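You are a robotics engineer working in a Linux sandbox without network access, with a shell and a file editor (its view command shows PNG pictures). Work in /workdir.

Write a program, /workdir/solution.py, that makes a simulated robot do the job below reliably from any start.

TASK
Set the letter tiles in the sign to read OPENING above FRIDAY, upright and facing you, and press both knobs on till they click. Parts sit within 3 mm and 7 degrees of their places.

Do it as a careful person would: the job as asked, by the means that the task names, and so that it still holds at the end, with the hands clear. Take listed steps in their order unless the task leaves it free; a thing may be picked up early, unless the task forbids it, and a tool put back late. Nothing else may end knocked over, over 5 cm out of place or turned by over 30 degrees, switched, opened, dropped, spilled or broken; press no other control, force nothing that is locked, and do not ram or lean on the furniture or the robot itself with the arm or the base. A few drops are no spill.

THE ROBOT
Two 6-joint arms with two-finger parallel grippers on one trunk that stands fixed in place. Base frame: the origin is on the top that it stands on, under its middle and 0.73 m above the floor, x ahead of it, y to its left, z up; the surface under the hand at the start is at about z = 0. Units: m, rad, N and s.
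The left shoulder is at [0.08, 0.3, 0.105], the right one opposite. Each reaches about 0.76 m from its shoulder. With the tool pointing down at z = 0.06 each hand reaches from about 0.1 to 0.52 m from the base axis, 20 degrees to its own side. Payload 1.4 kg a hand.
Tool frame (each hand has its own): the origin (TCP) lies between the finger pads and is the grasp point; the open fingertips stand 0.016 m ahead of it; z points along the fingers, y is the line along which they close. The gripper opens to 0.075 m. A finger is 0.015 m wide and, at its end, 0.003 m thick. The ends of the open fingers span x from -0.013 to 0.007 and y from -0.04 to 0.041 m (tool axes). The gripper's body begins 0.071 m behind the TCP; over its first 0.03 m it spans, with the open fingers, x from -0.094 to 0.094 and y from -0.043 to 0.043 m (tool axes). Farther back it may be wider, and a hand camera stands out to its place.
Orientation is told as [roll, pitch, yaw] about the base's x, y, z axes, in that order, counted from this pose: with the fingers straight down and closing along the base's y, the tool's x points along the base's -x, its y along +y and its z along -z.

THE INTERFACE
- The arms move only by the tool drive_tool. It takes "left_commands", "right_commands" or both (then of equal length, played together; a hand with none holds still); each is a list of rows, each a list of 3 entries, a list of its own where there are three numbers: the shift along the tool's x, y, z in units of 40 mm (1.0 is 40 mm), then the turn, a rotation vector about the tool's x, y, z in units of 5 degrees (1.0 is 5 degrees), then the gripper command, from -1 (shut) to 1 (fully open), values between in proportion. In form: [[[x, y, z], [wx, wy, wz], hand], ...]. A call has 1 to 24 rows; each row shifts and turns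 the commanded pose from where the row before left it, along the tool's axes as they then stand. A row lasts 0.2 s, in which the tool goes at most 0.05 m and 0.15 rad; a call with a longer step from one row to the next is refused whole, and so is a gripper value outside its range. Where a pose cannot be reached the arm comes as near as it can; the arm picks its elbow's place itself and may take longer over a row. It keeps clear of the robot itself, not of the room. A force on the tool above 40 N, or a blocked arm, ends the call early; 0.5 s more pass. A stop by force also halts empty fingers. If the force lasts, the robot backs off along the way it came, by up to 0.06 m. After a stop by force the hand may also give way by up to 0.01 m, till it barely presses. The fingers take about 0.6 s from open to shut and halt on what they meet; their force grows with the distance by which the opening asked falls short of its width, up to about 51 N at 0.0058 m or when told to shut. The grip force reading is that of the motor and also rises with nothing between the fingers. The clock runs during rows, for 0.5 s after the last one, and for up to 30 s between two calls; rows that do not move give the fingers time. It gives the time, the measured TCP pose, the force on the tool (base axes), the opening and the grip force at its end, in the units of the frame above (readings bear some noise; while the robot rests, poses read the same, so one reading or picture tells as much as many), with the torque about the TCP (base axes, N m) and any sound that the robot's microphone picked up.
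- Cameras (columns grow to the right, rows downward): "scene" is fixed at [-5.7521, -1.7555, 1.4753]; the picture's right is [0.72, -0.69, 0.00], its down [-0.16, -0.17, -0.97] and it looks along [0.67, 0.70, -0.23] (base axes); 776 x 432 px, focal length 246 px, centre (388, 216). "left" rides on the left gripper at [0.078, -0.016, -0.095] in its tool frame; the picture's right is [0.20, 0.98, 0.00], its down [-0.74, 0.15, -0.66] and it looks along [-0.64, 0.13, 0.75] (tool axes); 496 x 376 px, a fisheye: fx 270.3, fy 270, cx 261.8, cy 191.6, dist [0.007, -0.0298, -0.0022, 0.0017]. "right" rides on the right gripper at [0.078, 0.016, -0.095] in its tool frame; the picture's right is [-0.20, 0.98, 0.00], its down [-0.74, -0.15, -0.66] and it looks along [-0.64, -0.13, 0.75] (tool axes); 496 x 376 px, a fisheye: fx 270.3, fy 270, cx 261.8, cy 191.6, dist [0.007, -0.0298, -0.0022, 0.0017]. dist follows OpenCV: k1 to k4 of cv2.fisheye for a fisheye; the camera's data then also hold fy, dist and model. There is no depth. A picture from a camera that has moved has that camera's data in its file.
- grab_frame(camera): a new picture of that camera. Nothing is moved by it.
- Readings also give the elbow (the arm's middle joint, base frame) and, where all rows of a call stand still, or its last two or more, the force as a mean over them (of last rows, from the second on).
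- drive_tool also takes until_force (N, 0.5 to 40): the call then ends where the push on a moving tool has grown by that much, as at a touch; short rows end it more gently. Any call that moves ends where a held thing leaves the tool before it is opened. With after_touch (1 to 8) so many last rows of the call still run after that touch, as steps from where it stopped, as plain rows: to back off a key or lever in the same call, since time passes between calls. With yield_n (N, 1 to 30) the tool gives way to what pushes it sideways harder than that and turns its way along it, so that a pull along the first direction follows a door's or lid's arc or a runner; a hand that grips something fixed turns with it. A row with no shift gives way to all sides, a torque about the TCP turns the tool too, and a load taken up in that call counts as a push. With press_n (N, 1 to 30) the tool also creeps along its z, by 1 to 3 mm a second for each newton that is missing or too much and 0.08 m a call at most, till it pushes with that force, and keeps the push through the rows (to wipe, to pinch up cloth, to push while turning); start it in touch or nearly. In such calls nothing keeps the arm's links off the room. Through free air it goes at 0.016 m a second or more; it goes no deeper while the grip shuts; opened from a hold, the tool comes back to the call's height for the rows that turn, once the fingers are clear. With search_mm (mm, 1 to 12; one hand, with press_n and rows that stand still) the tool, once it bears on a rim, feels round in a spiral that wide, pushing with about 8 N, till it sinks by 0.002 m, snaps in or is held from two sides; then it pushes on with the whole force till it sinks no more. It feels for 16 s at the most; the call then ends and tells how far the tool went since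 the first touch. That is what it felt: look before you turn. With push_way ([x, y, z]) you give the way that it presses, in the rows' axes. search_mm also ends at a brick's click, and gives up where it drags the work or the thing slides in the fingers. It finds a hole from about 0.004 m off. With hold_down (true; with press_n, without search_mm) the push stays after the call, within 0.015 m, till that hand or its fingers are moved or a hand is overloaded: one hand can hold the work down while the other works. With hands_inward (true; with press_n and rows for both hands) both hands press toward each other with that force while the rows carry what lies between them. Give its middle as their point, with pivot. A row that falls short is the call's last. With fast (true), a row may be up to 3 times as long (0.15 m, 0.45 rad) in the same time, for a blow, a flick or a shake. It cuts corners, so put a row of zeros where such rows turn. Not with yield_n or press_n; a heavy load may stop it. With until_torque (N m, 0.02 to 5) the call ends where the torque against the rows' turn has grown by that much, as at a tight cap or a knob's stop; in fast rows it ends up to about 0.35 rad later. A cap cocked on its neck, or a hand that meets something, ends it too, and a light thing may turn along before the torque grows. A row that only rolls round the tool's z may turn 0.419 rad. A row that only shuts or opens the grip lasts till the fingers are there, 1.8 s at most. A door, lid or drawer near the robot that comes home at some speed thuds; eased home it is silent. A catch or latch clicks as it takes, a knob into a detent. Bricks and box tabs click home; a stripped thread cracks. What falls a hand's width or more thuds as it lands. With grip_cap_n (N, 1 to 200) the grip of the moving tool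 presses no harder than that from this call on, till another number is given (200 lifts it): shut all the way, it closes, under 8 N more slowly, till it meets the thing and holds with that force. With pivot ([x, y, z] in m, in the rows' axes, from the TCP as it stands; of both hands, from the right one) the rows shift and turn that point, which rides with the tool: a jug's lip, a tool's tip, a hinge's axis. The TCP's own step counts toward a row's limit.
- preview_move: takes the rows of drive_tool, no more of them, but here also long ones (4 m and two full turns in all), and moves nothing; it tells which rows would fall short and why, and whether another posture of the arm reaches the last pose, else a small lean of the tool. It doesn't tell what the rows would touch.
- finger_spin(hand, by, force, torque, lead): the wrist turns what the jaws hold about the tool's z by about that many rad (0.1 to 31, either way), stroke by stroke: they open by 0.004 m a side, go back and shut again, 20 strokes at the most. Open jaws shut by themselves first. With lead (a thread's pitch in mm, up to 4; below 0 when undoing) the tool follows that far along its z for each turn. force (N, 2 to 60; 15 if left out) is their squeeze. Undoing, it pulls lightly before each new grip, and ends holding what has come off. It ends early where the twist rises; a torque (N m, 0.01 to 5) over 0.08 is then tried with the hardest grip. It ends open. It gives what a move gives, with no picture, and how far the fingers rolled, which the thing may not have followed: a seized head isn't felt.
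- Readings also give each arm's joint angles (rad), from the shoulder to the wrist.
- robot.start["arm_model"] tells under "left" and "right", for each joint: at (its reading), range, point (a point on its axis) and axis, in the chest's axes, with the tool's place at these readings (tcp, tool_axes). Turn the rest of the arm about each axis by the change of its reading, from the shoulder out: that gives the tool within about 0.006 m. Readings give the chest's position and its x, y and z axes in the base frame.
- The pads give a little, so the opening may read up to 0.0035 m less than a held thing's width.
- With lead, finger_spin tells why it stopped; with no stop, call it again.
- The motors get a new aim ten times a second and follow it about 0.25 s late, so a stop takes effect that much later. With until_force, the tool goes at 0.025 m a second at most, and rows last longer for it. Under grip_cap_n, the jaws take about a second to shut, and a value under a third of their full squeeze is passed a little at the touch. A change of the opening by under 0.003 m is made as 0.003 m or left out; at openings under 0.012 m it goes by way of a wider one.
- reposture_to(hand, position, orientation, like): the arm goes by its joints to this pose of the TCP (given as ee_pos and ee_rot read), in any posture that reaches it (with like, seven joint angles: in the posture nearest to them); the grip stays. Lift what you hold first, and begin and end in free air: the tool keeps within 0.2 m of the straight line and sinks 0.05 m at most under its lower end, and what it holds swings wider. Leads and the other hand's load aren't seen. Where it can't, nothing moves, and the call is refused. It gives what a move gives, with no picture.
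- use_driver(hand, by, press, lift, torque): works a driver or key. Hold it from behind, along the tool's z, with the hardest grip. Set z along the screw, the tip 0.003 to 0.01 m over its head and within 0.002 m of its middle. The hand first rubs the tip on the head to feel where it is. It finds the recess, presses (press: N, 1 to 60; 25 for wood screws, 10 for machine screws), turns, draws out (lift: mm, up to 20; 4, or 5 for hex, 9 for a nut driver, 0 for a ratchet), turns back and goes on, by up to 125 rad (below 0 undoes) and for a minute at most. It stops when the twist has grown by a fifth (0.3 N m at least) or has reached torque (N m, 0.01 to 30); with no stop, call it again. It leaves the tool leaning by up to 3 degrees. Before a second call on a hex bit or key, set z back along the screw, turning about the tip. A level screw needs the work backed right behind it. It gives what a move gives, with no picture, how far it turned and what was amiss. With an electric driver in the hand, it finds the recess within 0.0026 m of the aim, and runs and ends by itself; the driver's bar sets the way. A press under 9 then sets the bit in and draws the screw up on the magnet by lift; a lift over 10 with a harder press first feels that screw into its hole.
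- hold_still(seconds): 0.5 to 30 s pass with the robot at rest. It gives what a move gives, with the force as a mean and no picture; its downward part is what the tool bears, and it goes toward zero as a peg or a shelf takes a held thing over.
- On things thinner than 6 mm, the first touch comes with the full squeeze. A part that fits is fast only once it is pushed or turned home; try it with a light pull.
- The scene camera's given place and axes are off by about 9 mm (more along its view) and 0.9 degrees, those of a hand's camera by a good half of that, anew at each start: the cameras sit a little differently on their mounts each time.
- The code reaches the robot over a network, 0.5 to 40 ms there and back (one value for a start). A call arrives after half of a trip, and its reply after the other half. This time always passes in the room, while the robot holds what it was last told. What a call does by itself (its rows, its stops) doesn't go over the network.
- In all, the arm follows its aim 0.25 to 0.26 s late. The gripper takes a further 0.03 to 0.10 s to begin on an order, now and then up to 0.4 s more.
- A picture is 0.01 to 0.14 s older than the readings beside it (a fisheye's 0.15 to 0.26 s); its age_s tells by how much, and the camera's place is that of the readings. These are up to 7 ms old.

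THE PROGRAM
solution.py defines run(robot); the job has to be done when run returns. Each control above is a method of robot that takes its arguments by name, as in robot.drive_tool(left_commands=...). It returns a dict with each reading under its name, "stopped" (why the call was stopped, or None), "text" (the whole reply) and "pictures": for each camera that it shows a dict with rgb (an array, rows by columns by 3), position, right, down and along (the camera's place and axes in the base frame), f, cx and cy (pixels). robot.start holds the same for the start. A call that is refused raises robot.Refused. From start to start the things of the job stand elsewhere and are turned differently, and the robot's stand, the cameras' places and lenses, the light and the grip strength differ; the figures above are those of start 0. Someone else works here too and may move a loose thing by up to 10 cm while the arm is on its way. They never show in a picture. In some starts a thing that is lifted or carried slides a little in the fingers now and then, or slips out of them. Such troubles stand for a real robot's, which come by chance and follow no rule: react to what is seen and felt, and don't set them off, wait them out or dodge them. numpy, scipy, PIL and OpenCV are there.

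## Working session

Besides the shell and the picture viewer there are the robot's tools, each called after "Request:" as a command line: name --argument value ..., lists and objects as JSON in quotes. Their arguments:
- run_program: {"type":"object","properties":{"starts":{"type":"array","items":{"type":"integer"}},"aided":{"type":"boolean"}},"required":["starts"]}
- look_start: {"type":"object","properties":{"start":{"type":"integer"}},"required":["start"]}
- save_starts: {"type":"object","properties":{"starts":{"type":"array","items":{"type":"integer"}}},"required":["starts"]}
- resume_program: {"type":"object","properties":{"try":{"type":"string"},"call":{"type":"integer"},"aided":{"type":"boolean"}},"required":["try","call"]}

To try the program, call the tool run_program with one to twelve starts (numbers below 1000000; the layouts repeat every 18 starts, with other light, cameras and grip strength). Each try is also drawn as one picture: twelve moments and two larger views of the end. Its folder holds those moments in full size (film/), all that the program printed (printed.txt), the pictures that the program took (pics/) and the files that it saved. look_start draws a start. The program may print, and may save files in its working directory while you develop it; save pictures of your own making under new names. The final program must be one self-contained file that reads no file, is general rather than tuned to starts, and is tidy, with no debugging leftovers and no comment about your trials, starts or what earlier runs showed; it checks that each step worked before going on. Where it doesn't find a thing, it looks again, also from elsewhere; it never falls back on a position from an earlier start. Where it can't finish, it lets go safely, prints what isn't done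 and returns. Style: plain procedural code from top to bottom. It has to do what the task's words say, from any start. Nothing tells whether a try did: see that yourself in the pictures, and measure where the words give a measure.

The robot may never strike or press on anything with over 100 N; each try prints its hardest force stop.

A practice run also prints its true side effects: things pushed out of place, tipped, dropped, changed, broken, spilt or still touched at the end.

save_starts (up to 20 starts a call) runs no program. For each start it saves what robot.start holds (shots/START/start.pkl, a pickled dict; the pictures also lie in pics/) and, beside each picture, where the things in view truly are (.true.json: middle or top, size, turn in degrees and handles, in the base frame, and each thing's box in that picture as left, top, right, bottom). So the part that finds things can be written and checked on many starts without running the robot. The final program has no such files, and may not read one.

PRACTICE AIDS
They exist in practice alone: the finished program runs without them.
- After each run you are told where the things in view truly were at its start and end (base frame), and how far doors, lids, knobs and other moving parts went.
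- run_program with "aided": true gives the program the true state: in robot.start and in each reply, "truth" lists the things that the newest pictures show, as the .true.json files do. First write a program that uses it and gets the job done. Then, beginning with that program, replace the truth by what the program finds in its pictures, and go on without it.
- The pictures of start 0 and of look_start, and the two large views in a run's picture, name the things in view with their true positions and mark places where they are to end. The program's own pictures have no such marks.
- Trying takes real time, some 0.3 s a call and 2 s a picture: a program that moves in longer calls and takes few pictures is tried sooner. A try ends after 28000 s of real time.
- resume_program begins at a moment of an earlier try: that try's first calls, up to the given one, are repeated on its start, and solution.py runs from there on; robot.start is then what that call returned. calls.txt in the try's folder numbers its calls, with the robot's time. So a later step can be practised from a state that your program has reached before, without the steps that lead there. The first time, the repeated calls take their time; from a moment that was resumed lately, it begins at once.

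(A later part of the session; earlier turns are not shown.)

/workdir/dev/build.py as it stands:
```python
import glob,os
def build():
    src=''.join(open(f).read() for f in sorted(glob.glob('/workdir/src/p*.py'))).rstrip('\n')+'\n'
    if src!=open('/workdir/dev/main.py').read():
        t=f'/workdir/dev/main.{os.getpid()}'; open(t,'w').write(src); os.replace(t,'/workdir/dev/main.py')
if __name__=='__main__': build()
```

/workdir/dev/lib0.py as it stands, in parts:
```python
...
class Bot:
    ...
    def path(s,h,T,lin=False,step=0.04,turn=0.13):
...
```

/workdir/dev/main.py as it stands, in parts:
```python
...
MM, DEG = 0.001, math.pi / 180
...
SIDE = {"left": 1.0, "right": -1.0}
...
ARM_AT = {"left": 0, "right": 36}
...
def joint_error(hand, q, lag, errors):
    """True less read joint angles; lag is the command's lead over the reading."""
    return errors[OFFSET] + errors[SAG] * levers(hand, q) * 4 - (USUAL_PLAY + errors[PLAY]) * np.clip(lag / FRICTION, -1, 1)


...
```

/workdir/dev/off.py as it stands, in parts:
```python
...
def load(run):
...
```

```bash
cd /workdir; cat src/p7_move.py
```

```text
# ---------------------------------------------------------------- moving

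SHUT = 0.0

# By how many degrees each joint trails its command: through friction, through friction under load, through the
# weight of the hand and that of a knob (each for a lever of 0.1 m), and otherwise.
TRAIL = np.array([[0.4, 0, 0, 0, 0], [0.33, 0.29, 0, -0.15, 0], [0.72, 0.07, 0, -0.1, 0],
                  [0.65, 0.28, 0, -0.9, 0], [0.59, 0.6, 0, 0.8, 0], [0.62, 0, 0, 0, 0]])
TRAIL_SPREAD = np.array([[0.1, 0, 0, 0, 0.12], [0.2, 0.08, 0.06, 0.08, 0.2], [0.25, 0.05, 0.06, 0.08, 0.22],
                         [0.12, 0.12, 0.3, 0.45, 0.2], [0.1, 0.2, 0.45, 0.45, 0.12], [0.1, 0, 0, 0, 0.18]])


def take_reply(reply):
    W.reply = reply
    W.clicks += "snap" in str(reply.get("heard"))
    for hand in SIDE:
        W.q[hand] = np.delete(reply[hand + "_joint angles"], 2)
        W.opening[hand] = reply[hand + "_opening"]


def lag_of(hand):
    return W.command[hand] - W.q[hand]


def joints_now(hand):
    """The joint angles beyond their play."""
    return W.q[hand] - (USUAL_PLAY + arm_state(hand)[PLAY]) * np.clip(lag_of(hand) / FRICTION, -1, 1)


def tool_now(hand):
    return true_pose(hand, W.q[hand], lag_of(hand))


def held(hand):
    return next((part for part in W.parts if part.where == hand), None)


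def play(commands, **options):
    """Send lists of joint commands, one for each moving hand. Gives why it stopped early, or None."""
    length = max(len(rows) for rows in commands.values())
    for first in range(0, length, 24):
        arguments = {}
        for hand, targets in commands.items():
            rows = []
            for k in range(first, min(first + 24, length)):
                q = targets[min(k, len(targets) - 1)]
                step = log6(inv(forward(hand, W.command[hand])) @ forward(hand, q))
                rows.append([(step[3:] / 0.04).tolist(), (step[:3] / (5 * DEG)).tolist(), W.grip[hand] / 0.0375 - 1])
                W.command[hand] = q
            arguments[hand + "_commands"] = rows
        try:
            take_reply(W.robot.drive_tool(**arguments, **options))
            reason = W.reply["stopped"] or next((line for line in W.reply["text"].splitlines()
                                                 if "out of reach" in line or "leant on" in line and not W.leaning), None)
        except W.robot.Refused as refusal:
            reason = str(refusal)
        W.leaning = "leant on" in W.reply["text"]
        if reason:
            for hand in commands:
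                W.command[hand] = W.q[hand].copy()
                W.adrift.add(hand)
            return reason
    return None


def steps_between(hand, a, b, move, turn):
    middle = forward(hand, (a + b) / 2)
    halves = [log6(inv(middle) @ forward(hand, q)) for q in (a, b)]
    return max(1, math.ceil(max(sum(norm(v[3:]) for v in halves) / move, sum(norm(v[:3]) for v in halves) / turn,
                                np.abs(b - a).max() / turn / 1.5)))


def trail_terms(hand, q, way):
    """What makes each joint trail its command when it moves this way, in the order of the columns of TRAIL."""
    part, own = held(hand), levers(hand, q) / 0.1
    weight = 0 if part is None else 1 if part.shape is KNOB else 0.3
    return np.stack([way, way * np.abs(own), own, weight * levers(hand, q, (0, 0, 0)) / 0.1, np.ones(6)], 1)


def lead_for(hand, q, way):
    """How far each command has to be ahead of its joint to move it this way."""
    return (trail_terms(hand, q, way) * W.trail[hand]).sum(1) * DEG + way * (USUAL_PLAY + arm_state(hand)[PLAY])


def learn_trail(hand, step):
    """After a step through free air, the commands' lead over the readings shows how the joints trail."""
    terms = trail_terms(hand, W.q[hand], np.sign(step))
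    for j in np.flatnonzero(np.abs(step) > 0.1 * DEG):
        cov = W.trail_cov[hand][j] + np.diag(0.15 * TRAIL_SPREAD[j]) ** 2
        gain = cov @ terms[j] / (terms[j] @ cov @ terms[j] + 0.27 ** 2)
        W.trail[hand][j] += gain * np.clip(lag_of(hand)[j] / DEG - terms[j] @ W.trail[hand][j], -2, 2)
        W.trail_cov[hand][j] = cov - np.outer(gain, terms[j] @ cov)


def commands_through(hand, goals, pace):
    """Commands that lead each joint by what it trails, so that the arm itself passes through the goals."""
    q = joints_now(hand)
    lead, command, commands = W.command[hand] - q, W.command[hand], []
    for k, goal in enumerate(goals):
        way = np.sign(goal - q) * (np.abs(goal - q) > 0.07 * DEG)
        goal, needed = np.where(way, goal, q), lead_for(hand, goal, way)
        if k == 0 and np.abs(goal - q).max() < 4 * DEG:
            needed += way * np.clip(way * (lead - needed), 0, 0.8 * DEG)
        band = [lead_for(hand, goal, np.full(6, sign * 1.2)) for sign in (-1, 1)]
        lead = np.where(way, needed, np.clip(lead, *band))
        count = steps_between(hand, q, goal, pace, pace * 3.3)
        shares = np.arange(1, count + 1) / count
        if count > 3:
            shares = np.r_[0.4 / count, shares]
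        if k == len(goals) - 1:
            shares = np.r_[shares[:-1], 1 - np.array([0.7] if count == 1 else [0.45, 0.12]) / count, 1]
        first_lead = np.where(way, lead + lead_for(hand, q, way) - lead_for(hand, goal, way), lead)
        for share in shares:
            target = np.clip((q + first_lead) * (1 - share) + (goal + lead) * share, LOWEST + 0.002, HIGHEST - 0.002)
            parts = steps_between(hand, command, target, 0.046, 0.135)
            commands += [command + (target - command) * (j + 1) / parts for j in range(parts)]
            command = target
        q = goal
    return commands


def move(hand, goals, pace=0.014, free=True):
    """Take the arm through joint goals at so many metres a row, and let it come to rest; free tells that it touches nothing."""
    step = goals[-1] - ([joints_now(hand)] + goals)[-2]
    commands = commands_through(hand, goals, pace)
    reason = play({hand: commands + commands[-1:]})
    part = held(hand)
    if part and (W.opening[hand] < 3 * MM or "left the tool" in str(reason)):
        lose(part)
        raise Trouble(f"{part.name} slipped out of the {hand} hand")
    if reason:
        raise Trouble(f"the {hand} arm was stopped: {reason}")
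    note("   move", (goals[-1] - joints_now(hand)) / DEG, lag_of(hand) / DEG, step / DEG)
    if free and norm(W.reply[hand + "_wrist_force"]) < 9:
        learn_trail(hand, step)


def correction(hand, load, goal, slack):
    """Joint angles that bring a frame on the tool to its goal by as few joints as will do, since each lands a little off."""
    def error(q):
        return log6(inv(goal) @ true_pose(hand, q, lag) @ load) / slack

    lag, best = lag_of(hand), (math.inf, None)
    way, now = lag - lead_for(hand, W.q[hand], np.zeros(6)), error(W.q[hand])
    J = np.transpose([(error(W.q[hand] + 1e-4 * axis) - now) / 1e-4 for axis in np.eye(6)])
    for used in itertools.product((0, 1), repeat=6):
        step = np.linalg.lstsq(J * used, -now, rcond=1e-6)[0]
        scatter = norm(J.T) * used * np.where(step * way > 0, 0.1, 0.17) * DEG
        beyond = max(0, min(spare(W.q[hand]), 1.2 * DEG) - spare(W.q[hand] + step)) / (0.1 * DEG)
        best = min(best, (norm(now + J @ step) ** 2 + norm(scatter) ** 2 + beyond ** 2, step), key=lambda trial: trial[0])
    return joints_now(hand) + best[1]


def nudge(hand, load, goal, slack, free=True):
    move(hand, [correction(hand, load, goal, slack)], 0.008, free)


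def joints_or_trouble(hand, T):
    q = joints_for(hand, T)
    if spare(q) < -1.5 * DEG:
        raise Trouble(f"the {hand} arm does not reach")
    return q


def follow(hand, poses, pace=0.018, free=True):
    move(hand, [joints_or_trouble(hand, T) for T in poses], pace, free)


def set_grip(hand, opening, rows=3, **options):
    W.grip[hand] = opening
    play({hand: [W.command[hand]] * rows}, **options)


def ease(hand):
    """Stop pushing on what the hand touches."""
    play({hand: [W.q[hand] + lead_for(hand, W.q[hand], np.zeros(6))] * 2})


def load_balls(hand):
    """The hand and what it carries, as balls."""
    part = held(hand)
    balls = hand_balls(hand, max(W.grip[hand], W.opening[hand]))
    return np.concatenate([balls, part_balls(part, part.pose)]) if part else balls


def raised(q):
    return np.r_[q[0], HOME[1:5], q[5]]


def route(hand, goal):
    """Joint goals that lead there clear of everything, with more room the farther they are from both ends."""
    room, balls, start = obstacles(hand, other=W.q[OTHER[hand]]), load_balls(hand), joints_now(hand)
    ends = [(forward(hand, q)[:3, 3], arm_gap(room, hand, q, balls)) for q in (start, goal)]

    def margin(goals, floor):
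        worst = 1.0
        for a, b in zip([start] + goals, goals):
            count = steps_between(hand, a, b, 0.012, 0.1)
            for q in np.linspace(a, b, count + 1)[1:]:
                need = min([0.02] + [clear + 0.12 * norm(forward(hand, q)[:3, 3] - at) for at, clear in ends])
                worst = min(worst, arm_gap(room, hand, q, balls) - need + 0.002)
                if worst <= floor:
                    return worst
        return worst

    ways = [[goal], [raised((start + goal) / 2), goal], [raised(start), goal], [raised(goal), goal],
            [raised(start), raised(goal), goal]]
    random, best = np.random.default_rng(1), (-1.0, None)
    for attempt in range(160):
        if attempt < len(ways):
            goals = ways[attempt]
        else:
            vias = [q + (raised(q) - q) * random.uniform(0.2, 1) + random.normal(size=6) * 9 * DEG for q in (start, goal)]
            goals = [vias[0], raised(vias[0]), raised(vias[1]), vias[1], goal] if attempt % 2 else vias + [goal]
            if min(spare(q) for q in goals[:-1]) < 2 * DEG:
                continue
        best = max(best, (margin(goals, best[0]), goals), key=lambda trial: trial[0])
        if best[0] >= 0:
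            break
    if best[0] < -0.008:
        raise Trouble(f"no clear way for the {hand} arm")
    return best[1]


def resync(hand):
    """After an early stop, make sure that the arm's command is the one that is kept here."""
    if hand in W.adrift:
        T = forward(hand, W.q[hand])
        R = T[:3, :3] @ DOWN
        angles = [math.atan2(R[2, 1], R[2, 2]), -math.asin(R[2, 0]), math.atan2(R[1, 0], R[0, 0])]
        try:
            reply = W.robot.reposture_to(hand=hand, position=T[:3, 3].tolist(), orientation=angles,
                                         like=np.insert(W.q[hand], 2, 0).tolist())
        except W.robot.Refused:
            return
        W.command[hand] = W.q[hand].copy()
        W.adrift.discard(hand)
        take_reply(reply)


def travel(hand, goal):
    """Go to these joint angles through free air."""
    resync(hand)
    move(hand, route(hand, goal), 0.03 if held(hand) else 0.04)


def withdraw(hand):
    """Rise straight out of whatever the hand is among."""
    resync(hand)
    T = tool_now(hand)
    if T[2, 3] < 0.18:
        across = unit(np.cross(UP, T[:3, 3] - foot(hand)))
        poses = column(hand, T, T[:3, 3], across, [0.015, 0.03, 0.045, 0.06], 0)
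        if poses:
            follow(hand, poses)


def park(hand):
    """Take a hand out of the other's way."""
    if np.abs(W.q[hand] - HOME).max() > 10 * DEG:
        travel(hand, HOME)


# ---------------------------------------------------------------- looking

def snap(hand):
    image = W.robot.grab_frame(camera=hand)["pictures"][hand]["rgb"]
    return Record(hand=hand, image=np.ascontiguousarray(image[::-1, ::-1, :3]), q=W.q[hand], lag=lag_of(hand),
                  opening=W.opening[hand], gripper=hand_shape(W.opening[hand]))


def look(hand):
    """Take a picture, and learn from it where the hand is and how it holds what it carries."""
    pic = snap(hand)
    develop(pic)
    age_rest(pic)
    if held(hand):
        (sight_held_tile if held(hand).shape is TILE else sight_held_knob)(pic, held(hand))
    names = sorted(W.found & {"sign", "left", "right"}, key=lambda name: norm(fixture_pose(name)[:3, 3] - tool_now(hand)[:3, 3]))
    pic.fits = {name: sight_fixture(pic, name) for name in names if norm(fixture_pose(name)[:3, 3] - tool_now(hand)[:3, 3]) < 0.45}
    pic.camera = camera_pose(pic)
    return pic


def sees(pic, name):
    return bool(pic.fits.get(name)) and pic.fits[name].agrees


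def about(point, cov):
    """The covariance of a pose that turns about this point and not about its origin."""
    lever = np.eye(6)
    lever[3:, :3] = np.cross(point, np.eye(3)).T
    return lever @ cov @ lever.T


def slide_of(pic, M, others):
    """How far a tile has slid down in the fingers from pose M in the camera: its lit side ends at its shaded top."""
    drops = np.arange(-8, 28, 0.25)
    x, z = np.meshgrid(np.linspace(-3, 3, 7), TILE_TALL / MM - drops)
    points = carry(M, np.stack([x, np.full(x.shape, math.copysign(22, inv(M)[1, 3])), z], -1) * MM)
    hidden = cast(unit(points[:, 3]), others[1:])[0] < norm(points[:, 3])
    bend = -258 * gaussian_filter1d(sample(pic.root, project(points)).mean((1, 2)), 2.2, order=2)
    bend *= ~maximum_filter(hidden, 25) | (drops < 2)
    drop = drops[bend.argmax()]
    clear = bend.max() > max(0.4, (1.3 + 0.4 * (abs(drop) > 3)) * bend[np.abs(drops - drop) > 2].max())
    pic.note = (drop, bend.max(), bend[np.abs(drops - drop) > 2].max())
    return (drop - 0.75) * MM * clear


def sight_held_tile(pic, tile):
    """Measure how a tile sits in the fingers; it may have slid down and turned about the grip."""
    mount, others = W.mount[pic.hand], scenery(pic, [tile])
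    tile.gripped = tile.gripped @ shift(0, 0, -slide_of(pic, inv(mount) @ tile.gripped, others))
    M, grip = inv(mount) @ tile.gripped, carry(inv(tile.gripped), (0, 0, 0.011))
    corner = np.array([0, math.copysign(TILE_WIDE / 2, inv(M)[1, 3]), TILE_TALL])
    square = np.cross(inv(M)[:3, 3] - corner, (1, 0, 0))
    firm = about(corner, spread(np.array([1, 0.4, 0.4]), np.array([0.3, 0.9, 0.2])))
    turning = about(corner + square * (grip[2] - corner[2]) / square[2], spread(np.array([6, 0, 0]), 0))
    seen, slid = (fit(pic, TILE, M, cov, others + [(TILE_SHADE, M)], reach) for cov, reach in ((firm, 3), (firm + turning, 12)))
    pic.note += (seen.support, slid.support, log6(inv(seen.M) @ slid.M)[0] / DEG)
    if slid.count > 80 and slid.support > seen.support + 0.045 and tilt_between(seen.M, slid.M) > 2 * DEG:
        seen, tile.gripped = slid, mount @ slid.M
    tile.pose, pic.held = mount @ seen.M, seen


def sight_held_knob(pic, knob):
    """Measure how a knob sits in the fingers; its ball may have rolled or slid between them."""
    mount, others = W.mount[pic.hand], scenery(pic, [knob])
    M, free = inv(mount) @ knob.gripped, 1 - np.abs(knob.gripped[1, :3])
    turns = [np.r_[unit(inv(M)[:3, 3] * (1, 1, 0)) * turn * DEG, 0, 0, 0] for turn in (0, -5, 5, -10, 10)]
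    seen = max((fit(pic, KNOB, M, spread(3 + 2 * free, 0.4 + free), others, 2, turn) for turn in turns),
               key=lambda trial: trial.support - 0.002 * trial.strain)
    slid = fit(pic, KNOB, M, spread(9 - 4 * free, 0.4 + 4 * free), others, 12)
    moved = project(carry(slid.M, KNOB_BALLS[:, :3])) - project(carry(seen.M, KNOB_BALLS[:, :3]))
    pic.note = (seen.support, slid.support, norm(moved))
    if slid.support > seen.support + 0.045 and norm(moved).max() > 3:
        seen, knob.gripped = slid, mount @ slid.M
    knob.pose, pic.held = mount @ seen.M, seen


def aslant(angle):
    """The pose in its slot of a tile that stands on one corner."""
    return frame(rx(angle), (0, 0, TILE_WIDE / 2 * abs(math.sin(angle))))


def sight_seated(pic, tile, loose=0.0):
    """Measure how a tile stands in its slot; in a holder it may lean."""
    seat = inv(pic.camera) @ seat_pose(tile.seat)
    cov = spread(np.array([0.5 + loose, 5, 1.5]), np.array([1, 1.2, 0.6 + loose]))
    leans = [0] if tile.seat.fixture == "sign" else [0, -8 * DEG, 8 * DEG]
    trials = [fit(pic, TILE, seat @ aslant(tile.slant), cov, scenery(pic, [tile]), 5, np.array([0, lean, 0, 0, 0, 0])) for lean in leans]
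    seen = max(trials, key=lambda trial: trial.good)
    if seen.good > 0.4:
        tile.pose = inv(seat) @ seen.M
    return seen


def view_quality(hand, tool, points, normal, things):
    """How well the camera would show each of some points from this tool pose: 0 where hidden, 1 where well."""
    camera = tool @ W.mount[hand]
    at = carry(inv(camera), points)
    depth = cast(unit(at), [(things[0], inv(W.mount[hand]))] + [(solids, inv(camera) @ T) for solids, T in things[1:]])[0]
    facing = (unit(camera[:3, 3] - points) @ normal).clip(0, None)
    return in_view(project(at), 12) * (depth > norm(at) - 0.008) * np.minimum(1, facing * 0.33 / norm(at))


def world_things(opening, without=()):
    things = [hand_shape(opening)] + [(FIXTURES[name], fixture_pose(name)) for name in sorted(W.found)]
    return things + [(part.shape, pose_of(part)) for part in W.parts
                     if part.where in ("seated", "loose") and not any(part is other for other in without)]


def best_view(points, normal, known, without=()):
    """The hand and joint angles that add most to what is known of these points, and what would be known then."""
    best, things = (0.0, None, None, known), world_things(0.075, without)
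    target = np.average(points, 0, 1.01 - known)
    for hand in [hand for hand in SIDE if not held(hand)]:
        room, balls = obstacles(hand), hand_balls(hand, 0.075)
        radial = math.atan2(*(target - foot(hand))[1::-1])
        for heading in radial + np.arange(-90, 91, 22.5) * DEG:
            for slant, off, distance in [(s * DEG, o * DEG, d) for s in (15, 35, 55) for o in (20, 38) for d in (0.2, 0.26, 0.34)]:
                eye = target - distance * (rz(heading) @ (math.sin(slant), 0, -math.cos(slant)))
                T = tool_pose(eye, heading, slant - off) @ shift(*-W.mount[hand][:3, 3])
                q = joints_for(hand, T)
                if spare(q) > 4 * DEG and arm_gap(room, hand, q, balls) > 0.025:
                    quality = np.maximum(known, view_quality(hand, T, points, normal, things))
                    best = max(best, (np.sum(quality - known), hand, q, quality), key=lambda trial: trial[0])
    return best[1:]


def look_from(hand, q):
    park(OTHER[hand])
    W.grip[hand] = 0.075
    travel(hand, q)
    return look(hand)
```

```bash
cd /workdir; cat src/p9_tiles.py src/p8_plan.py; cat dev/t48.py
```

```text
# ---------------------------------------------------------------- carrying tiles

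GRIP_SLACK = np.array([3 * DEG, 3 * DEG, 3 * DEG, 2 * MM, 1 * MM, 1.5 * MM])
SLOT_SLACK = np.array([1.3 * DEG, 2 * DEG, 1.2 * DEG, 0.5 * MM, 1.3 * MM, 1.3 * MM])

# A tile enters its slot with one corner first. The ways that are tried in turn: which corner (1 is the handier one),
# the tilt in degrees, and in millimetres how far from the slot's end the corner enters and how far off its middle line.
ENTRIES = [(1, 6, 4.5, 0), (1, 8, 7, 0), (1, 6, 4.5, 0.9), (1, 6, 4.5, -0.9), (-1, 6, 4.5, 0), (1, 10, 4, 0), (-1, 8, 7, 0)]


def lose(part):
    part.pose = tool_now(part.where) @ part.pose
    part.where = "lost"


def rise_heights(first, last):
    return np.linspace(first, last, 2 + int(abs(last - first) / 0.018))


def look_at(hand, name):
    """Look, and make sure that a fixture is seen; one that isn't may have been pushed."""
    pic = look(hand)
    if not sees(pic, name):
        loosen(name, 5)
        pic = look(hand)
    if not sees(pic, name):
        W.doubted.add(name)
        raise Trouble(f"the {name} fixture is not seen where it was")
    return pic


def loosen(name, doubt=1):
    """A holder that was touched may have shifted a little."""
    at = FIXTURE_AT[name]
    W.cov[at, at] += (doubt * np.diag([1 * MM, 1 * MM, 0.4 * DEG])) ** 2 * (0.1 if name == "sign" else 1)


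def clamped(pose):
    """A tile's pose in the tool, laid flat between the fingers."""
    normal = pose[:3, 0]
    R = rot(np.cross(normal, (0, math.copysign(1, normal[1]), 0))) @ pose[:3, :3]
    return frame(R, pose[:3, 3] * (1, 0, 1))


def grip_tile(hand, tile, grip):
    """Grip a tile in its slot by its faces."""
    def grip_poses(heights):
        S = seat_pose(seat) @ shift(carry(tile.pose, (0, 0, 0.05))[0] * 0.5, tile.pose[1, 3], 0)
        poses = seat_column(hand, S, face_grip(*grip), heights)
        if not poses:
            raise Trouble(f"the {hand} arm does not reach {tile.name}")
        return poses

    def offset(height):
        return carry(inv(seat_pose(seat)), tool_now(hand)[:3, 3]) - carry(inv(seat_pose(seat)), grip_poses([height])[0][:3, 3])

    seat = tile.seat
    park(OTHER[hand])
    W.grip[hand] = PICK_OPENING
    travel(hand, joints_or_trouble(hand, grip_poses(rise_heights(0, 0.045))[-1]))
    seen = sight_seated(look_at(hand, seat.fixture), tile)
    note("pick", hand, tile.name, offset(0.045) / MM, seen.good, seen.support, log6(tile.pose)[:3] / DEG)
    if abs(offset(0.045)[0]) > 6 * MM:
        follow(hand, grip_poses([0.04]))
        sight_seated(look_at(hand, seat.fixture), tile)
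    follow(hand, grip_poses(rise_heights(0, 0.032))[::-1], free=False)
    seen = sight_seated(look(hand), tile)
    if offset(0)[2] > 12 * MM:
        raise Trouble(f"the fingers do not pass down over {tile.name}")
    for _ in range(3):
        note("pick", hand, tile.name, offset(0) / MM, seen.good, seen.support)
        if (np.abs(offset(0)) < np.array([2, 3.5, 3]) * MM).all():
            break
        nudge(hand, np.eye(4), grip_poses([0])[0], GRIP_SLACK)
    set_grip(hand, SHUT)
    if not 5 * MM < W.opening[hand] < 12 * MM:
        set_grip(hand, PICK_OPENING)
        W.doubted.add(seat.fixture)
        raise Trouble(f"{tile.name} is not gripped")
    tile.pose = tile.gripped = clamped(inv(tool_now(hand)) @ seat_pose(seat) @ shift(0, tile.pose[1, 3], 0) @ aslant(tile.slant))
    tile.where = hand
    look(hand)
    loosen(seat.fixture)


def slot_poses(hand, tile, seat, heights, aside=0.0, tilt=0.0, across=0.0):
    """The tool's poses for holding a tile at some heights over the floor of a slot."""
    poses = seat_column(hand, seat_pose(seat) @ frame(rx(tilt), (across, aside, 0)), inv(tile.pose), heights)
    if not poses:
        raise Trouble(f"the {hand} arm does not reach slot {seat.name}")
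    return poses


def slot_offset(hand, tile, seat):
    """How the tile in the hand is turned and shifted from its place in a slot."""
    return log6(inv(seat_pose(seat)) @ tool_now(hand) @ tile.pose)


def handier_corner(hand, tile, seat):
    """Whether a tile had better enter with its left (1) or its right (-1) corner first; its top leans that way."""
    def cost(side):
        S = seat_pose(seat) @ frame(rx(-side * 6 * DEG), (0, -side * 3 * MM, 0))
        poses = seat_column(hand, S, inv(tile.pose), [seat.wall + 0.006])
        if not poses:
            return math.inf
        beside = any(side * (other.seat.place[1] - seat.place[1]) > 0 for other in neighbours(seat))
        clear = gap(obstacles(hand), poses[0], hand_balls(hand, TILE_THICK))
        return 5 * beside + tilt_between(poses[0], S @ inv(tile.pose)) / DEG + max(0, 5 - clear / MM) + 0.5 * side * tile.pose[0, 1]
    return min((1, -1), key=cost)


def enter_slot(hand, tile, seat, rim, side, tilt, inside, across):
    """Dip one corner of the tile into the slot, slide it to the slot's end and go down. Tells whether the aim was true."""
    def pose(corner_height, aside, tilt):
        height = rim + corner_height + TILE_WIDE / 2 * math.sin(tilt)
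        return slot_poses(hand, tile, seat, [height], side * aside, -side * tilt, across)[0]

    def miss():
        off = log6(inv(pose(3.5 * MM, 1.2 * MM - inside, tilt) @ tile.pose) @ tool_now(hand) @ tile.pose)
        return np.array([abs(off[3]) + abs(off[2]) * TILE_WIDE / 2, abs(off[4]), abs(off[5]), abs(off[0])])

    for _ in range(4):
        note("  hover", miss() / (MM, MM, MM, DEG), slot_offset(hand, tile, seat) / ([DEG] * 3 + [MM] * 3))
        if (miss() < (1.1 * MM, 2 * MM, 3 * MM, 2 * DEG)).all():
            break
        nudge(hand, tile.pose, pose(3.5 * MM, 1.2 * MM - inside, tilt) @ tile.pose, SLOT_SLACK)
    dip = correction(hand, tile.pose, pose(-4.5 * MM, 1.2 * MM - inside, tilt) @ tile.pose, SLOT_SLACK)
    slide = [joints_or_trouble(hand, T) for T in (pose(-5.5 * MM, 4 * MM, tilt), pose(-9 * MM, 2.5 * MM, tilt / 2))]
    move(hand, [dip] + slide, 0.006, False)
    off = slot_offset(hand, tile, seat)
    note("  entered", off[3:] / MM, off[:3] / DEG, W.reply[hand + "_wrist_force"])
    return abs(off[3] - across) + abs(off[2]) * TILE_WIDE / 2 < 1.1 * MM


def push_home(hand, tile, seat):
    """Set a tile that is in its slot upright, and push it down to the floor."""
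    for depth in (1 * MM, 4 * MM):
        off = slot_offset(hand, tile, seat)
        if off[5] > 2.5 * MM or abs(off[0]) > 3 * DEG:
            nudge(hand, tile.pose, slot_poses(hand, tile, seat, [-depth])[0] @ tile.pose, SLOT_SLACK, False)
            note("  pushed", slot_offset(hand, tile, seat) / ([DEG] * 3 + [MM] * 3), W.reply[hand + "_wrist_force"])


def leave_tile(hand, tile, seat):
    """Let go of a tile in its slot, rise from it and see how it stands."""
    grip = inv(tile.pose)
    tile.where, tile.seat, tile.pose, tile.slant, tile.wedged = "seated", seat, np.eye(4), 0.0, False
    set_grip(hand, PICK_OPENING - 2 * MM, 2)
    loosen(seat.fixture)
    follow(hand, seat_column(hand, seat_pose(seat), grip, rise_heights(0.012, 0.045)))
    seen = sight_seated(look(hand), tile, 2)
    note("left", tile.name, log6(tile.pose)[3:] / MM, log6(tile.pose)[:3] / DEG, seen.good)
    if seen.good < 0.6 or tile.pose[2, 3] > 4 * MM:
        W.doubted.add(seat.fixture)


def seat_tile(hand, tile, seat):
    """Set the tile in the hand down in a slot, and let go."""
    def height():
        return slot_offset(hand, tile, seat)[5]

    def check():
        pic = look_at(hand, seat.fixture)
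        off = slot_offset(hand, tile, seat)
        note("seat", hand, tile.name, seat.name, off[3:] / MM, off[:3] / DEG, pic.held.good, pic.fits[seat.fixture].good, *pic.note)

    beside = [np.sign(seat.place[1] - other.seat.place[1]) for other in neighbours(seat)]
    aside = 3 * MM * sum(beside)
    travel(hand, joints_or_trouble(hand, slot_poses(hand, tile, seat, rise_heights(0, 0.088), aside)[-1]))
    check()
    if beside and height() > TILE_TALL - 4 * MM:
        for wander in (0, 3 * MM, -3 * MM):
            if height() < TILE_TALL + 3 * MM or abs(slot_offset(hand, tile, seat)[4] - aside - wander) > 3 * MM:
                follow(hand, slot_poses(hand, tile, seat, [0.073], aside + wander))
            follow(hand, slot_poses(hand, tile, seat, [0.055], aside + wander), free=False)
            if height() < TILE_TALL - 5 * MM:
                break
            check()
        else:
            raise Trouble(f"{tile.name} does not pass its neighbours")
    handy, higher, tried = handier_corner(hand, tile, seat), 0.0, 0
    path = slot_poses(hand, tile, seat, rise_heights(seat.wall + 0.016, max(seat.wall + 0.017, height() - 0.012)), aside / 2)[::-1]
    for _ in range(12):
        corner, tilt, inside, across = ENTRIES[int(tried) % len(ENTRIES)] * np.array([handy, DEG, MM, MM])
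        rim = seat.wall + higher
        follow(hand, path + slot_poses(hand, tile, seat, [rim + 0.007], corner * (1.2 * MM - inside), -corner * tilt, across))
        check()
        path = []
        tried += 1 if enter_slot(hand, tile, seat, rim, corner, tilt, inside, across) else 0.5
        if height() < rim - 2.5 * MM:
            push_home(hand, tile, seat)
        look(hand)
        if height() < higher + 0.42 * seat.wall:
            break
        higher = max(higher, min(height() - seat.wall - 2.5 * MM, 8 * MM))
        note("  blocked", height() / MM, higher / MM)
        path = slot_poses(hand, tile, seat, [rim + 0.004], slot_offset(hand, tile, seat)[4])
    else:
        raise Trouble(f"{tile.name} does not go into slot {seat.name}")
    leave_tile(hand, tile, seat)


def spare_seats(hand, tile):
    """Free slots that the hand can set its tile in as it now holds it: the tile's own first, then those of the holders."""
    ranked, room, balls = [], obstacles(hand), hand_balls(hand, PICK_OPENING)
    for seat in W.seats:
        S = seat_pose(seat)
        poses = seat_column(hand, S, inv(tile.pose), [0, seat.wall + 0.008, 0.045, 0.078])
        if not occupant(seat) and len(poses) == 4:
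            clear = min(arm_gap(room, hand, joints_for(hand, T), balls) for T in poses)
            lean = tilt_between(poses[1], S @ inv(tile.pose)) / DEG
            if clear > 2 * MM and lean < 9:
                ranked.append((0.1 * lean + 0.3 * len(neighbours(seat)) + (seat.fixture == "sign") + 2 * W.misses.count(seat.name), seat))
    return [seat for _, seat in sorted(ranked, key=lambda trial: trial[0])]


def carry_tile(tile, seat):
    """Carry a tile from its slot to another; if it doesn't go in there, set it in any other slot."""
    _, hand, grip = best_hop(tile.seat, seat)
    print(f"{tile.name}: from {tile.seat.name} to {seat.name} with the {hand} hand")
    keys = [(hand, place.name, grip) for place in (tile.seat, seat)]
    try:
        grip_tile(hand, tile, grip)
        follow(hand, slot_poses(hand, tile, tile.seat, rise_heights(0.012, 0.09)))
    except Trouble as trouble:
        recover(hand, trouble, keys[0])
    for failures in range(5):
        if tile.where != hand:
            return
        try:
            seat_tile(hand, tile, seat)
        except Trouble as trouble:
            recover(hand, trouble, None if failures else keys[1])
            W.misses.append(seat.name)
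            if tile.where == hand and (failures or "reach" in str(trouble) or "go into" in str(trouble)):
                seat = (spare_seats(hand, tile) + [seat])[0]


def straighten(tile):
    """Grip a tile that is wedged in its slot, ease it up a little and push it home."""
    _, hand, grip = best_hop(tile.seat, tile.seat)
    print(f"{tile.name}: straight in {tile.seat.name} with the {hand} hand")
    grip_tile(hand, tile, grip)
    follow(hand, slot_poses(hand, tile, tile.seat, [0.004]), 0.005, False)
    push_home(hand, tile, tile.seat)
    leave_tile(hand, tile, tile.seat)


def recover(hand, trouble, key=None):
    """Get clear after a step that failed, and make the way in which it was tried less likely to be chosen again."""
    print(f"{trouble}; trying anew")
    if key:
        W.costs[key] += 0.5
        W.costs = {key: cost for key, cost in W.costs.items() if len(key) != 2}
    try:
        withdraw(hand)
    except Trouble as further:
        print(further)
    if held(hand):
        look(hand)


def note(*a):
    pass


# ---------------------------------------------------------------- planning the tiles' ways

PICK_OPENING = 25 * MM
GRIPS = [(way, lean) for way in (1, -1) for lean in (0, 10, 20, 30, 40)]


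def make_seats():
    W.seats = [Record(fixture=name, place=np.array(slot) * MM, wall=wall * MM, name=f"{name} {r + 1}.{i + 1}")
               for name, rows, wall in [("sign", SIGN_ROWS, SIGN_WALL)] + [(h, HOLDER_ROWS[h], HOLDER_WALL) for h in SIDE]
               for r, row in enumerate(rows) for i, slot in enumerate(row)]
    for seat, letter in zip(W.seats, "".join(WORDS) + " " * 14):
        seat.letter = letter
    W.posts = [Record(fixture="sign", place=np.array(top) * MM + COLLAR_END * UP, name=f"the {side} post")
               for top, side in zip(POSTS, SIDE)]


def occupant(seat):
    return next((part for part in W.parts if part.where == "seated" and part.seat is seat), None)


def neighbours(seat):
    return [part for part in W.parts if part.where == "seated" and part.seat.fixture == seat.fixture
            and 0 < norm(part.seat.place - seat.place) < 0.056]


def face_grip(way, lean):
    """The tool in a tile's frame, gripping its faces near the top and heading to its left (1) or right (-1)."""
    depth, lean = 25 * MM, lean * DEG
    aside = depth * (math.tan(lean) - math.tan(43 * DEG - lean)) / 2
    return tool_pose((0, way * aside, TILE_TALL - depth), way * math.pi / 2, lean) @ shift(0, 0, -0.016)


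def seat_column(hand, S, grip, heights, slack=2 * DEG):
    return column(hand, S @ grip, S[:3, 3], S[:3, 1], heights, slack)


def tilt_between(A, B):
    return norm(rotvec(A[:3, :3].T @ B[:3, :3]))


def access_cost(hand, seat, grip):
    """How awkward it is to hold a tile in this slot by this grip, with all other slots filled; inf if it can't be."""
    key = (hand, seat.name, grip)
    if key not in W.costs:
        W.costs[key] = math.inf
        S, G = seat_pose(seat), face_grip(*grip)
        poses = seat_column(hand, S, G, [0, seat.wall + 0.008, 0.045, 0.078], 3 * DEG)
        tilts = [tilt_between(S @ G, T) / DEG for T in poses]
        if len(poses) >= 3 and tilts[0] < (1 if seat.fixture == "sign" else 7) and tilts[1] < (3 if seat.fixture == "sign" else 11):
            tiles = [part for part in W.parts if part.shape is TILE and part.where == "seated"]
            others = [part_block(Record(shape=TILE), seat_pose(other)) for other in W.seats if other is not seat]
            room, balls = obstacles(hand, tiles, others), hand_balls(hand, PICK_OPENING)
            clear = min(arm_gap(room, hand, joints_for(hand, T), balls) for T in poses)
            if clear > 3 * MM:
                slack = spare(joints_for(hand, poses[1])) / DEG
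                W.costs[key] = (0.03 * tilts[1] + 0.004 * tilts[-1] + 0.3 * (4 - len(poses)) + 0.02 * max(0, 10 - slack) + 0.05 * max(0, 7 - clear / MM)
                                + 0.00015 * (grip[1] - 12) ** 2)
    return W.costs[key]


def best_hop(source, target):
    """The cheapest way to carry a tile from one slot to another: cost, hand and grip."""
    return min(((1 + access_cost(hand, source, grip) + access_cost(hand, target, grip), hand, grip)
                for hand in SIDE for grip in GRIPS), key=lambda hop: hop[0])


def best_way(source, target, free):
    """The cheapest chain of slots from source to target over free ones: cost and the slots after the source."""
    ways, waiting = [(0.0, [source])], [seat for seat in free if seat is not target] + [target]
    while True:
        trials = [(cost + hop_cost(way[-1], seat), way + [seat]) for cost, way in ways for seat in waiting]
        cost, way = min(trials, key=lambda trial: trial[0])
        if cost == math.inf or way[-1] is target:
            return cost, way[1:]
        ways.append((cost, way))
        waiting = [seat for seat in waiting if seat is not way[-1]]


def hop_cost(source, target):
    key = (source.name, target.name)
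    if key not in W.costs:
        W.costs[key] = best_hop(source, target)[0]
    return W.costs[key]


def is_done(tile):
    return tile.where == "seated" and tile.seat.letter == tile.letter


def pairing(tiles, free):
    """The cheapest way for each tile to a free slot of its letter."""
    targets = [seat for seat in free if seat.fixture == "sign"]
    ways = [[best_way(tile.seat, seat, free) if seat.letter == tile.letter else (math.inf, []) for seat in targets]
            for tile in tiles]
    costs = np.array([[min(cost, 20) for cost, _ in row] for row in ways]).reshape(len(tiles), len(targets))
    return [(costs[i, j], tiles[i], ways[i][j][1]) for i, j in zip(*linear_sum_assignment(costs))]


def next_hop():
    """The tile to carry next and its next slot: the one whose move leaves the cheapest rest."""
    tiles = [part for part in W.parts if part.shape is TILE and part.letter and part.where == "seated" and not is_done(part)]
    free = [seat for seat in W.seats if not occupant(seat)]
    best = (math.inf, None, None)
    for cost, tile, way in pairing(tiles, free):
        if cost < 20:
            rest = pairing([other for other in tiles if other is not tile], [s for s in free if s is not way[-1]] + [tile.seat])
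            urge = 30 * (tile.seat.fixture == "sign") + 0.05 * cost + 0.05 * (way[-1].place[0] > 0)
            urge += best_hop(([tile.seat] + way)[-2], way[-1])[2][0] * way[-1].place[1]
            best = min(best, (cost + sum(trial[0] for trial in rest) - urge, tile, way[0]), key=lambda trial: trial[0])
    return best[1:]


from rv import *
import os
for d in sorted(glob.glob('/workdir/runs/018_start*')+glob.glob('/workdir/runs/020_start*')):
    run=os.path.basename(d)
    if not os.path.exists(d+'/looks.pkl'): continue
    f=open(d+'/looks.pkl','rb'); L=[]
    while True:
        try: L.append(pickle.load(f))
        except Exception: break
    for h in SIDE:
        A=np.array([np.r_[l['q'],l['lag']]/DEG for l in L if l['hand']==h])
        if not len(A): continue
        A=A[np.argsort(-(A[:,3]+A[:,9]))[:5]]
        print(run,h[0],'off %.1f'%(L[-1]['state'][ARM_AT[h]+3]/DEG),' | '.join('%.0f %.0f %.1f %+.1f'%(a[1],a[2],a[3],a[9]) for a in A))
```

```bash
cd /workdir/dev; python3 build.py; cat > t49.py <<'EOF'
from rv import *
import os
import main as M
for d in sorted(glob.glob('/workdir/runs/01[6-9]_start*')+glob.glob('/workdir/runs/020_start*')):
    run=os.path.basename(d)
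    if not os.path.exists(d+'/looks.pkl'): continue
    f=open(d+'/looks.pkl','rb'); L=[]
    while True:
        try: L.append(pickle.load(f))
        except Exception: break
    for h in SIDE:
        R=[]
        for l in L:
            if l['hand']!=h or len(l['state'])<72: continue
            e=l['state'][ARM_AT[h]:ARM_AT[h]+36]
            je=M.joint_error(h,l['q'],np.zeros(6),e)
            R.append((l['q'][3]/DEG,l['lag'][3]/DEG,e[3]/DEG,je[3]/DEG))
        R=np.array(R)
        if not len(R): continue
        sat=R[(R[:,1]>2.4)&(R[:,0]>70)]
        ok=R[(R[:,1]<1.8)]
        ok=ok[np.argsort(-(ok[:,0]+ok[:,3]))[:2]]
        print(run,h[0],'OK',' '.join('%.1f+%.1f'%(a[0],a[3]) for a in ok),' SAT',' '.join('%.1f+%.1f(%.1f)'%(a[0],a[3],a[1]) for a in sat[np.argsort(-sat[:,1])][:4]))
EOF
python3 t49.py | grep -v "SAT$" | head -60; python3 -c "
import pickle
s=pickle.load(open('/workdir/shots/0/start.pkl','rb'))
print([ (j['range']) for j in s['arm_model']['left']['joints']] if 'joints' in s['arm_model']['left'] else s['arm_model']['left'])
"
```

```text
016_start54 r OK 79.0+4.8 72.0+4.1  SAT 
016_start55 l OK 75.2+1.9 67.9+1.7  SAT 
016_start55 r OK 80.3+1.6 58.9+1.7  SAT 
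016_start63 l OK 82.8+-3.2 71.6+-3.2  SAT 
016_start63 r OK 87.1+-3.0 86.6+-3.0  SAT 
016_start67 r OK 86.7+3.4 85.9+3.7  SAT 76.3+3.5(4.3)
017_start108 r OK 84.6+5.7 83.3+5.4  SAT 
017_start109 l OK 86.6+1.7 85.5+1.9  SAT 
017_start109 r OK 83.6+1.3 81.4+1.4  SAT 
017_start110 l OK 84.4+2.9 83.6+3.0  SAT 
017_start110 r OK 87.7+-4.4 86.8+-4.4  SAT 
017_start112 l OK 81.7+1.3 62.3+1.4  SAT 
017_start112 r OK 85.0+3.8 84.3+3.8  SAT 
017_start114 l OK 85.2+1.7 84.0+1.8  SAT 
017_start114 r OK 60.2+1.1  SAT 
017_start116 l OK 84.6+-1.5 82.9+-0.2  SAT 
017_start116 r OK 84.2+-0.5 83.7+-0.5  SAT 
017_start117 l OK 83.4+-3.3 83.1+-3.2  SAT 
017_start117 r OK 86.7+-3.0 86.6+-3.1  SAT 81.3+-3.3(2.4)
017_start120 l OK 83.2+5.6 83.2+5.1  SAT 74.7+5.7(12.2) 80.0+5.5(6.8)
017_start120 r OK 86.1+1.5 86.3+1.3  SAT 
017_start121 l OK 83.6+0.4 84.0+-0.1  SAT 
017_start121 r OK 82.3+3.6 79.8+3.4  SAT 
017_start124 l OK 85.1+1.2 83.7+1.4  SAT 
017_start124 r OK 85.0+2.6 84.1+2.6  SAT 
018_start126 l OK 80.1+3.0 78.8+2.9  SAT 
018_start126 r OK 86.4+5.4 86.1+5.4  SAT 81.6+5.5(5.3) 82.4+5.5(4.3) 82.2+5.5(3.7) 82.6+5.4(3.5)
018_start127 l OK 86.9+1.7 86.7+1.7  SAT 
018_start127 r OK 85.6+1.8 84.4+1.8  SAT 
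018_start128 l OK 85.0+3.4 84.7+3.3  SAT 83.1+3.5(3.4)
018_start128 r OK 87.9+-6.0 86.5+-5.5  SAT 
018_start129 l OK 86.0+0.7 85.4+0.9  SAT 
018_start129 r OK 86.1+1.4 86.5+0.9  SAT 
018_start131 l OK 85.6+-0.9 85.1+-0.5  SAT 
018_start131 r OK 86.1+0.4 85.1+1.1  SAT 
018_start133 l OK 86.8+2.6 86.8+2.4  SAT 
018_start133 r OK 86.0+4.2 85.5+4.3  SAT 
018_start134 l OK 84.0+-0.3 81.9+-0.2  SAT 
018_start134 r OK 86.0+-0.1 85.9+0.0  SAT 
018_start135 l OK 87.1+-4.0 85.1+-3.7  SAT 
018_start135 r OK 86.6+-2.1 86.3+-2.1  SAT 
018_start136 l OK 87.1+-2.4 85.9+-1.5  SAT 
018_start136 r OK 85.8+-0.9 85.7+-0.9  SAT 
018_start138 l OK 86.4+5.1 85.1+5.6  SAT 
018_start138 r OK 87.0+1.8 86.9+1.4  SAT 
019_start126 r OK 72.9+5.5 71.0+5.5  SAT 
020_start130 l OK 84.9+0.7 85.1+0.6  SAT 
020_start130 r OK 86.9+3.7 86.4+4.1  SAT 82.6+3.8(5.2) 79.7+3.5(3.7) 83.2+3.9(3.7) 83.8+3.8(2.6)
020_start132 l OK 87.0+1.5 85.7+1.6  SAT 
020_start132 r OK 84.6+1.4 84.2+1.3  SAT 
020_start136 l OK 85.6+-2.9 85.3+-2.7  SAT 
020_start136 r OK 86.2+-0.7 86.0+-0.7  SAT 
020_start137 l OK 86.4+0.4 86.4+0.1  SAT 
020_start137 r OK 85.7+-3.4 85.6+-3.8  SAT 
020_start139 l OK 85.4+-0.4 84.1+-0.3  SAT 
020_start139 r OK 87.8+3.5 87.0+3.6  SAT 77.6+3.9(6.4) 77.9+4.0(5.3) 77.9+4.0(5.3) 77.3+3.9(5.0)
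020_start140 l OK 85.7+1.2 85.0+1.2  SAT 
020_start140 r OK 86.7+-0.1 86.0+-0.0  SAT 
020_start141 l OK 85.9+-0.6 85.5+-0.3  SAT 
020_start141 r OK 85.8+1.3 85.9+1.2  SAT 
{'at': [0.00995, 0.43249, 0.0, 1.35717, 1.3542, 1.55614, 0.01484], 'range': [[-2.58309, 3.01942], [-1.53589, 2.05949], [0.0, 0.0], [0.03491, 3.05433], [-1.53589, 1.53589], [0.03491, 3.10669], [-2.05949, 2.05949]], 'point': [[0.06, 0.3, -0.0409], [0.08, 0.2998, 0.0], [0.08, 0.2998, 0.0], [0.1907, 0.2987, 0.2397], [0.4428, 0.2962, 0.2451], [0.4822, 0.2958, 0.171], [0.4426, 0.2957, 0.1358]], 'axis': [[0.0, 0.0, -1.0], [0.0099, 1.0, 0.0], [0.0, 0.0, 0.0], [0.0099, 1.0, 0.0], [0.0099, 1.0, 0.0], [1.0, -0.0099, -0.0023], [0.0024, 0.0146, 0.9999]], 'slides': [False, False, False, False, False, False, False], 'tcp': [0.3983, 0.2936, 0.0049], 'tool_axes': [[-1.0, -0.0048, 0.0025], [-0.0048, 0.9999, -0.0145], [-0.0024, -0.0146, -0.9999]]}
```

```bash
cd /workdir/dev; cat > t49.py <<'EOF'
from rv import *
import os
import main as M
np.set_printoptions(precision=1,suppress=True,linewidth=200)
for d in sorted(glob.glob('/workdir/runs/01[78]_start*')+glob.glob('/workdir/runs/020_start*')):
    run=os.path.basename(d)
    if not os.path.exists(d+'/looks.pkl'): continue
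    f=open(d+'/looks.pkl','rb'); L=[]
    while True:
        try: L.append(pickle.load(f))
        except Exception: break
    for l in L:
        if l['lag'][3]>2.4*DEG and l['q'][3]>70*DEG:
            print(run,l['hand'][0],l.get('call',l.get('n')),l['q']/DEG,l['lag']/DEG)
print(L[0].keys())
EOF
python3 t49.py | head -70; sed -n 1,200p harness.py | head -90
```

```text
017_start117 r 208 [-88.4  10.2 122.4  81.3  66.2  35.9] [-0.2 -1.1 -1.2  2.4  0.5 -0.7]
017_start120 l 211 [45.  63.1 23.2 74.7 68.8 55.5] [-0.1  1.2  2.2 12.2 -0.7  0.7]
017_start120 l 225 [ 54.1  63.4  15.8  80.   70.5 -45.4] [-0.6 -2.5  0.4  6.8 -1.1 -0.2]
018_start126 r 84 [-30.5  30.9  59.4  82.4  92.4 -93.9] [-0.4  1.6 -1.7  2.5  0.7 -0.4]
018_start126 r 128 [-28.6  30.5  58.4  82.2 102.1  87.6] [-0.5  1.4 -1.3  3.7  0.4 -0.4]
018_start126 r 130 [-28.9  30.9  60.3  82.3 101.5  88.4] [-0.5  1.3  0.2  2.9 -0.7  0.4]
018_start126 r 207 [-24.2  32.3  56.3  81.6 112.4  91.8] [ 0.3  0.9 -1.   5.3  0.6  0.4]
018_start126 r 251 [-26.9  31.6  57.1  82.4  81.9 -90.6] [-0.3  1.1 -1.3  4.3  0.7 -0.5]
018_start126 r 253 [-26.9  31.9  59.4  82.6  82.  -90.5] [-0.3  0.8 -0.4  3.5  0.7 -0.6]
018_start126 r 501 [-85.7  17.3 108.5  74.6  63.9  40.2] [ 0.5 -1.4 -1.6  2.5 -1.5  0.2]
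018_start126 r 515 [49.8 30.7 49.7 82.9 92.2  2.1] [ 0.9  1.3 -1.6  2.7  0.9  0.6]
018_start128 l 249 [ 59.1  48.8  20.1  83.1  88.3 -30.7] [0.4 0.5 0.  3.4 0.6 0.7]
020_start130 r 192 [-41.7  44.3  38.3  83.2  82.9  43.6] [-0.5  1.2 -1.1  3.7 -0.6  0.9]
020_start130 r 194 [-41.2  43.4  41.2  83.8  83.5  43.7] [ 0.4 -1.6  0.3  2.6  0.5  0.9]
020_start130 r 201 [-39.1  50.3  37.9  82.6  88.   44.3] [ 0.3  1.1 -0.6  5.2 -1.  -0. ]
020_start130 r 223 [ 24.7   5.4  94.9  79.7  93.8 113.5] [ 0.1  1.7 -5.1  3.7  0.4 -0.4]
020_start139 r 148 [ -23.7   41.5   44.3   83.5   90.4 -109.4] [-0.   2.1 -2.8  2.9  0.5 -0.3]
020_start139 r 169 [-43.5  47.2  39.2  83.   99.   50.4] [-0.3  1.5 -1.6  2.6  0.6  0.5]
020_start139 r 188 [-18.5  41.1  42.8  83.4 110.1  75. ] [-0.1  1.7 -1.8  3.3  0.8 -0.4]
020_start139 r 212 [-36.6  55.1  25.6  77.6 107.   56.1] [ 0.1  5.2 -4.6  6.4  0.9  0.3]
020_start139 r 215 [-33.8  57.1  18.6  78.3 115.5  57.2] [ 0.1 -0.   0.7  4.9  1.2  0.4]
020_start139 r 216 [-33.8  57.1  18.6  78.3 115.5  57.2] [ 0.1 -0.   0.7  4.9  1.2  0.4]
020_start139 r 221 [-33.2  53.6  26.8  77.3 119.3  58.2] [ 0.2  5.4 -2.3  5.   0.2  0.1]
020_start139 r 229 [-34.4  51.4  26.3  77.9 115.9  57.6] [ 0.5  3.2 -4.8  5.3  0.9  0.6]
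020_start139 r 230 [-34.4  51.4  26.3  77.9 115.9  57.6] [ 0.5  3.2 -4.8  5.3  0.9  0.6]
020_start144 r 71 [ 46.8  21.7  59.   83.6  86.2 -43.1] [-0.3  0.6 -0.6  2.4 -0.4 -0.6]
020_start144 r 122 [-28.7  31.5  56.9  82.  101.9  87.5] [-0.3  1.1 -1.   4.5  0.8 -0.1]
020_start144 r 124 [-28.1  31.1  59.2  82.4 102.1  88.2] [ 0.4 -1.4  0.4  3.   0.8  0.6]
020_start144 r 170 [-50.3  38.6  45.2  81.5 100.3  67.3] [-0.5  1.6 -1.8  4.1  0.6  0.6]
020_start144 r 172 [-50.3  39.4  46.3  81.6 100.4  67.8] [-0.5  1.   0.2  3.7  0.5  0.3]
020_start146 l 289 [ 59.4  53.1  24.2  82.2  90.4 -31. ] [ 0.5  0.5 -0.3  2.7 -0.6  0.6]
dict_keys(['n', 'hand', 'q', 'lag', 'opening', 'state', 'cov', 'mount', 'found', 'camera', 'truth', 'fits', 'parts'])
"""Runs dev/main.py with logging."""
import sys,pickle,time,traceback,copy,importlib
sys.path.insert(0,'/workdir/dev')
import numpy as np, cv2
import main
np.set_printoptions(suppress=True,precision=1,linewidth=200,floatmode='fixed')
def fmt(a):
    if isinstance(a,(float,np.floating)): return f'{a:.2f}'
    if isinstance(a,(list,np.ndarray)): return '['+' '.join(f'{v:.1f}' if abs(np.asarray(a)).max()>1.0 else f'{v:.2f}' for v in np.ravel(a))+']'
    return str(a)
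class Wrap:
    def __init__(s,robot):
        s.r=robot; s.start=robot.start; s.Refused=robot.Refused; s.n=0; s.f=open('calls.pkl','wb'); s.truth=None
        pickle.dump(('start',{},{k:v for k,v in robot.start.items() if k!='pictures'}),s.f)
    def __getattr__(s,name):
        def call(**k):
            s.n+=1; t0=time.time()
            try: r=getattr(s.r,name)(**k)
            except s.Refused as e:
                pickle.dump((name,k,('refused',str(e))),s.f); main.note('REFUSED',name,str(e)[:300]); raise
            q={a:b for a,b in r.items() if a!='pictures'}; q['real']=time.time()-t0
            if name=='grab_frame':
                q['png']=cv2.imencode('.png',np.asarray(r['pictures'][k['camera']]['rgb']))[1]; s.truth=r.get('truth')
            elif r.get('stopped') or 'leant' in r['text'] or any('out of reach' in a or 'sound' in a or 'heard' in a for a in r): main.note('REPLY',r.get('stopped'),[(a,r[a]) for a in r if 'out of reach' in a or 'sound' in a or 'heard' in a].__repr__())
            pickle.dump((name,k,q),s.f); s.f.flush()
            return r
        return call
def install(robot,job=None):
    log=open('log.txt','w'); looks=open('looks.pkl','wb')
    def note(*a):
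        log.write(f'{robot.n:4d} '+' '.join(map(fmt,a))+'\n'); log.flush()
    def say(*a):
        note('PRINT',*a)
        if 'Not done' in a[0] or 'is set' in a[0]: print(*a)
    main.note=note; main.print=say
    look0=main.look
    def look(hand,*a):
        pic=look0(hand,*a); W=main.W
        pickle.dump(dict(n=robot.n,hand=hand,q=pic.q,lag=pic.lag,opening=pic.opening,state=W.state,cov=W.cov.astype(np.float32),mount=W.mount,found=set(W.found),camera=pic.camera,truth=robot.truth,
            fits={k:(v.M,v.good,v.strain,v.count,v.agrees,v.info) for k,v in pic.fits.items() if v},
            parts=[(p.name,p.shape is main.TILE,p.where,getattr(p,'seat',None) and p.seat.name,p.pose.copy()) for p in W.parts]),looks); looks.flush()
        return pic
    main.look=look
    t=time.time()
    try: (job or main.run)(robot)
    except Exception:
        tb=traceback.format_exc(); note(tb); print(tb[-700:])
    print('calls',robot.n,'real',round(time.time()-t),'cpu',round(time.process_time()))
def run(robot,job=None): install(Wrap(robot),job)
```

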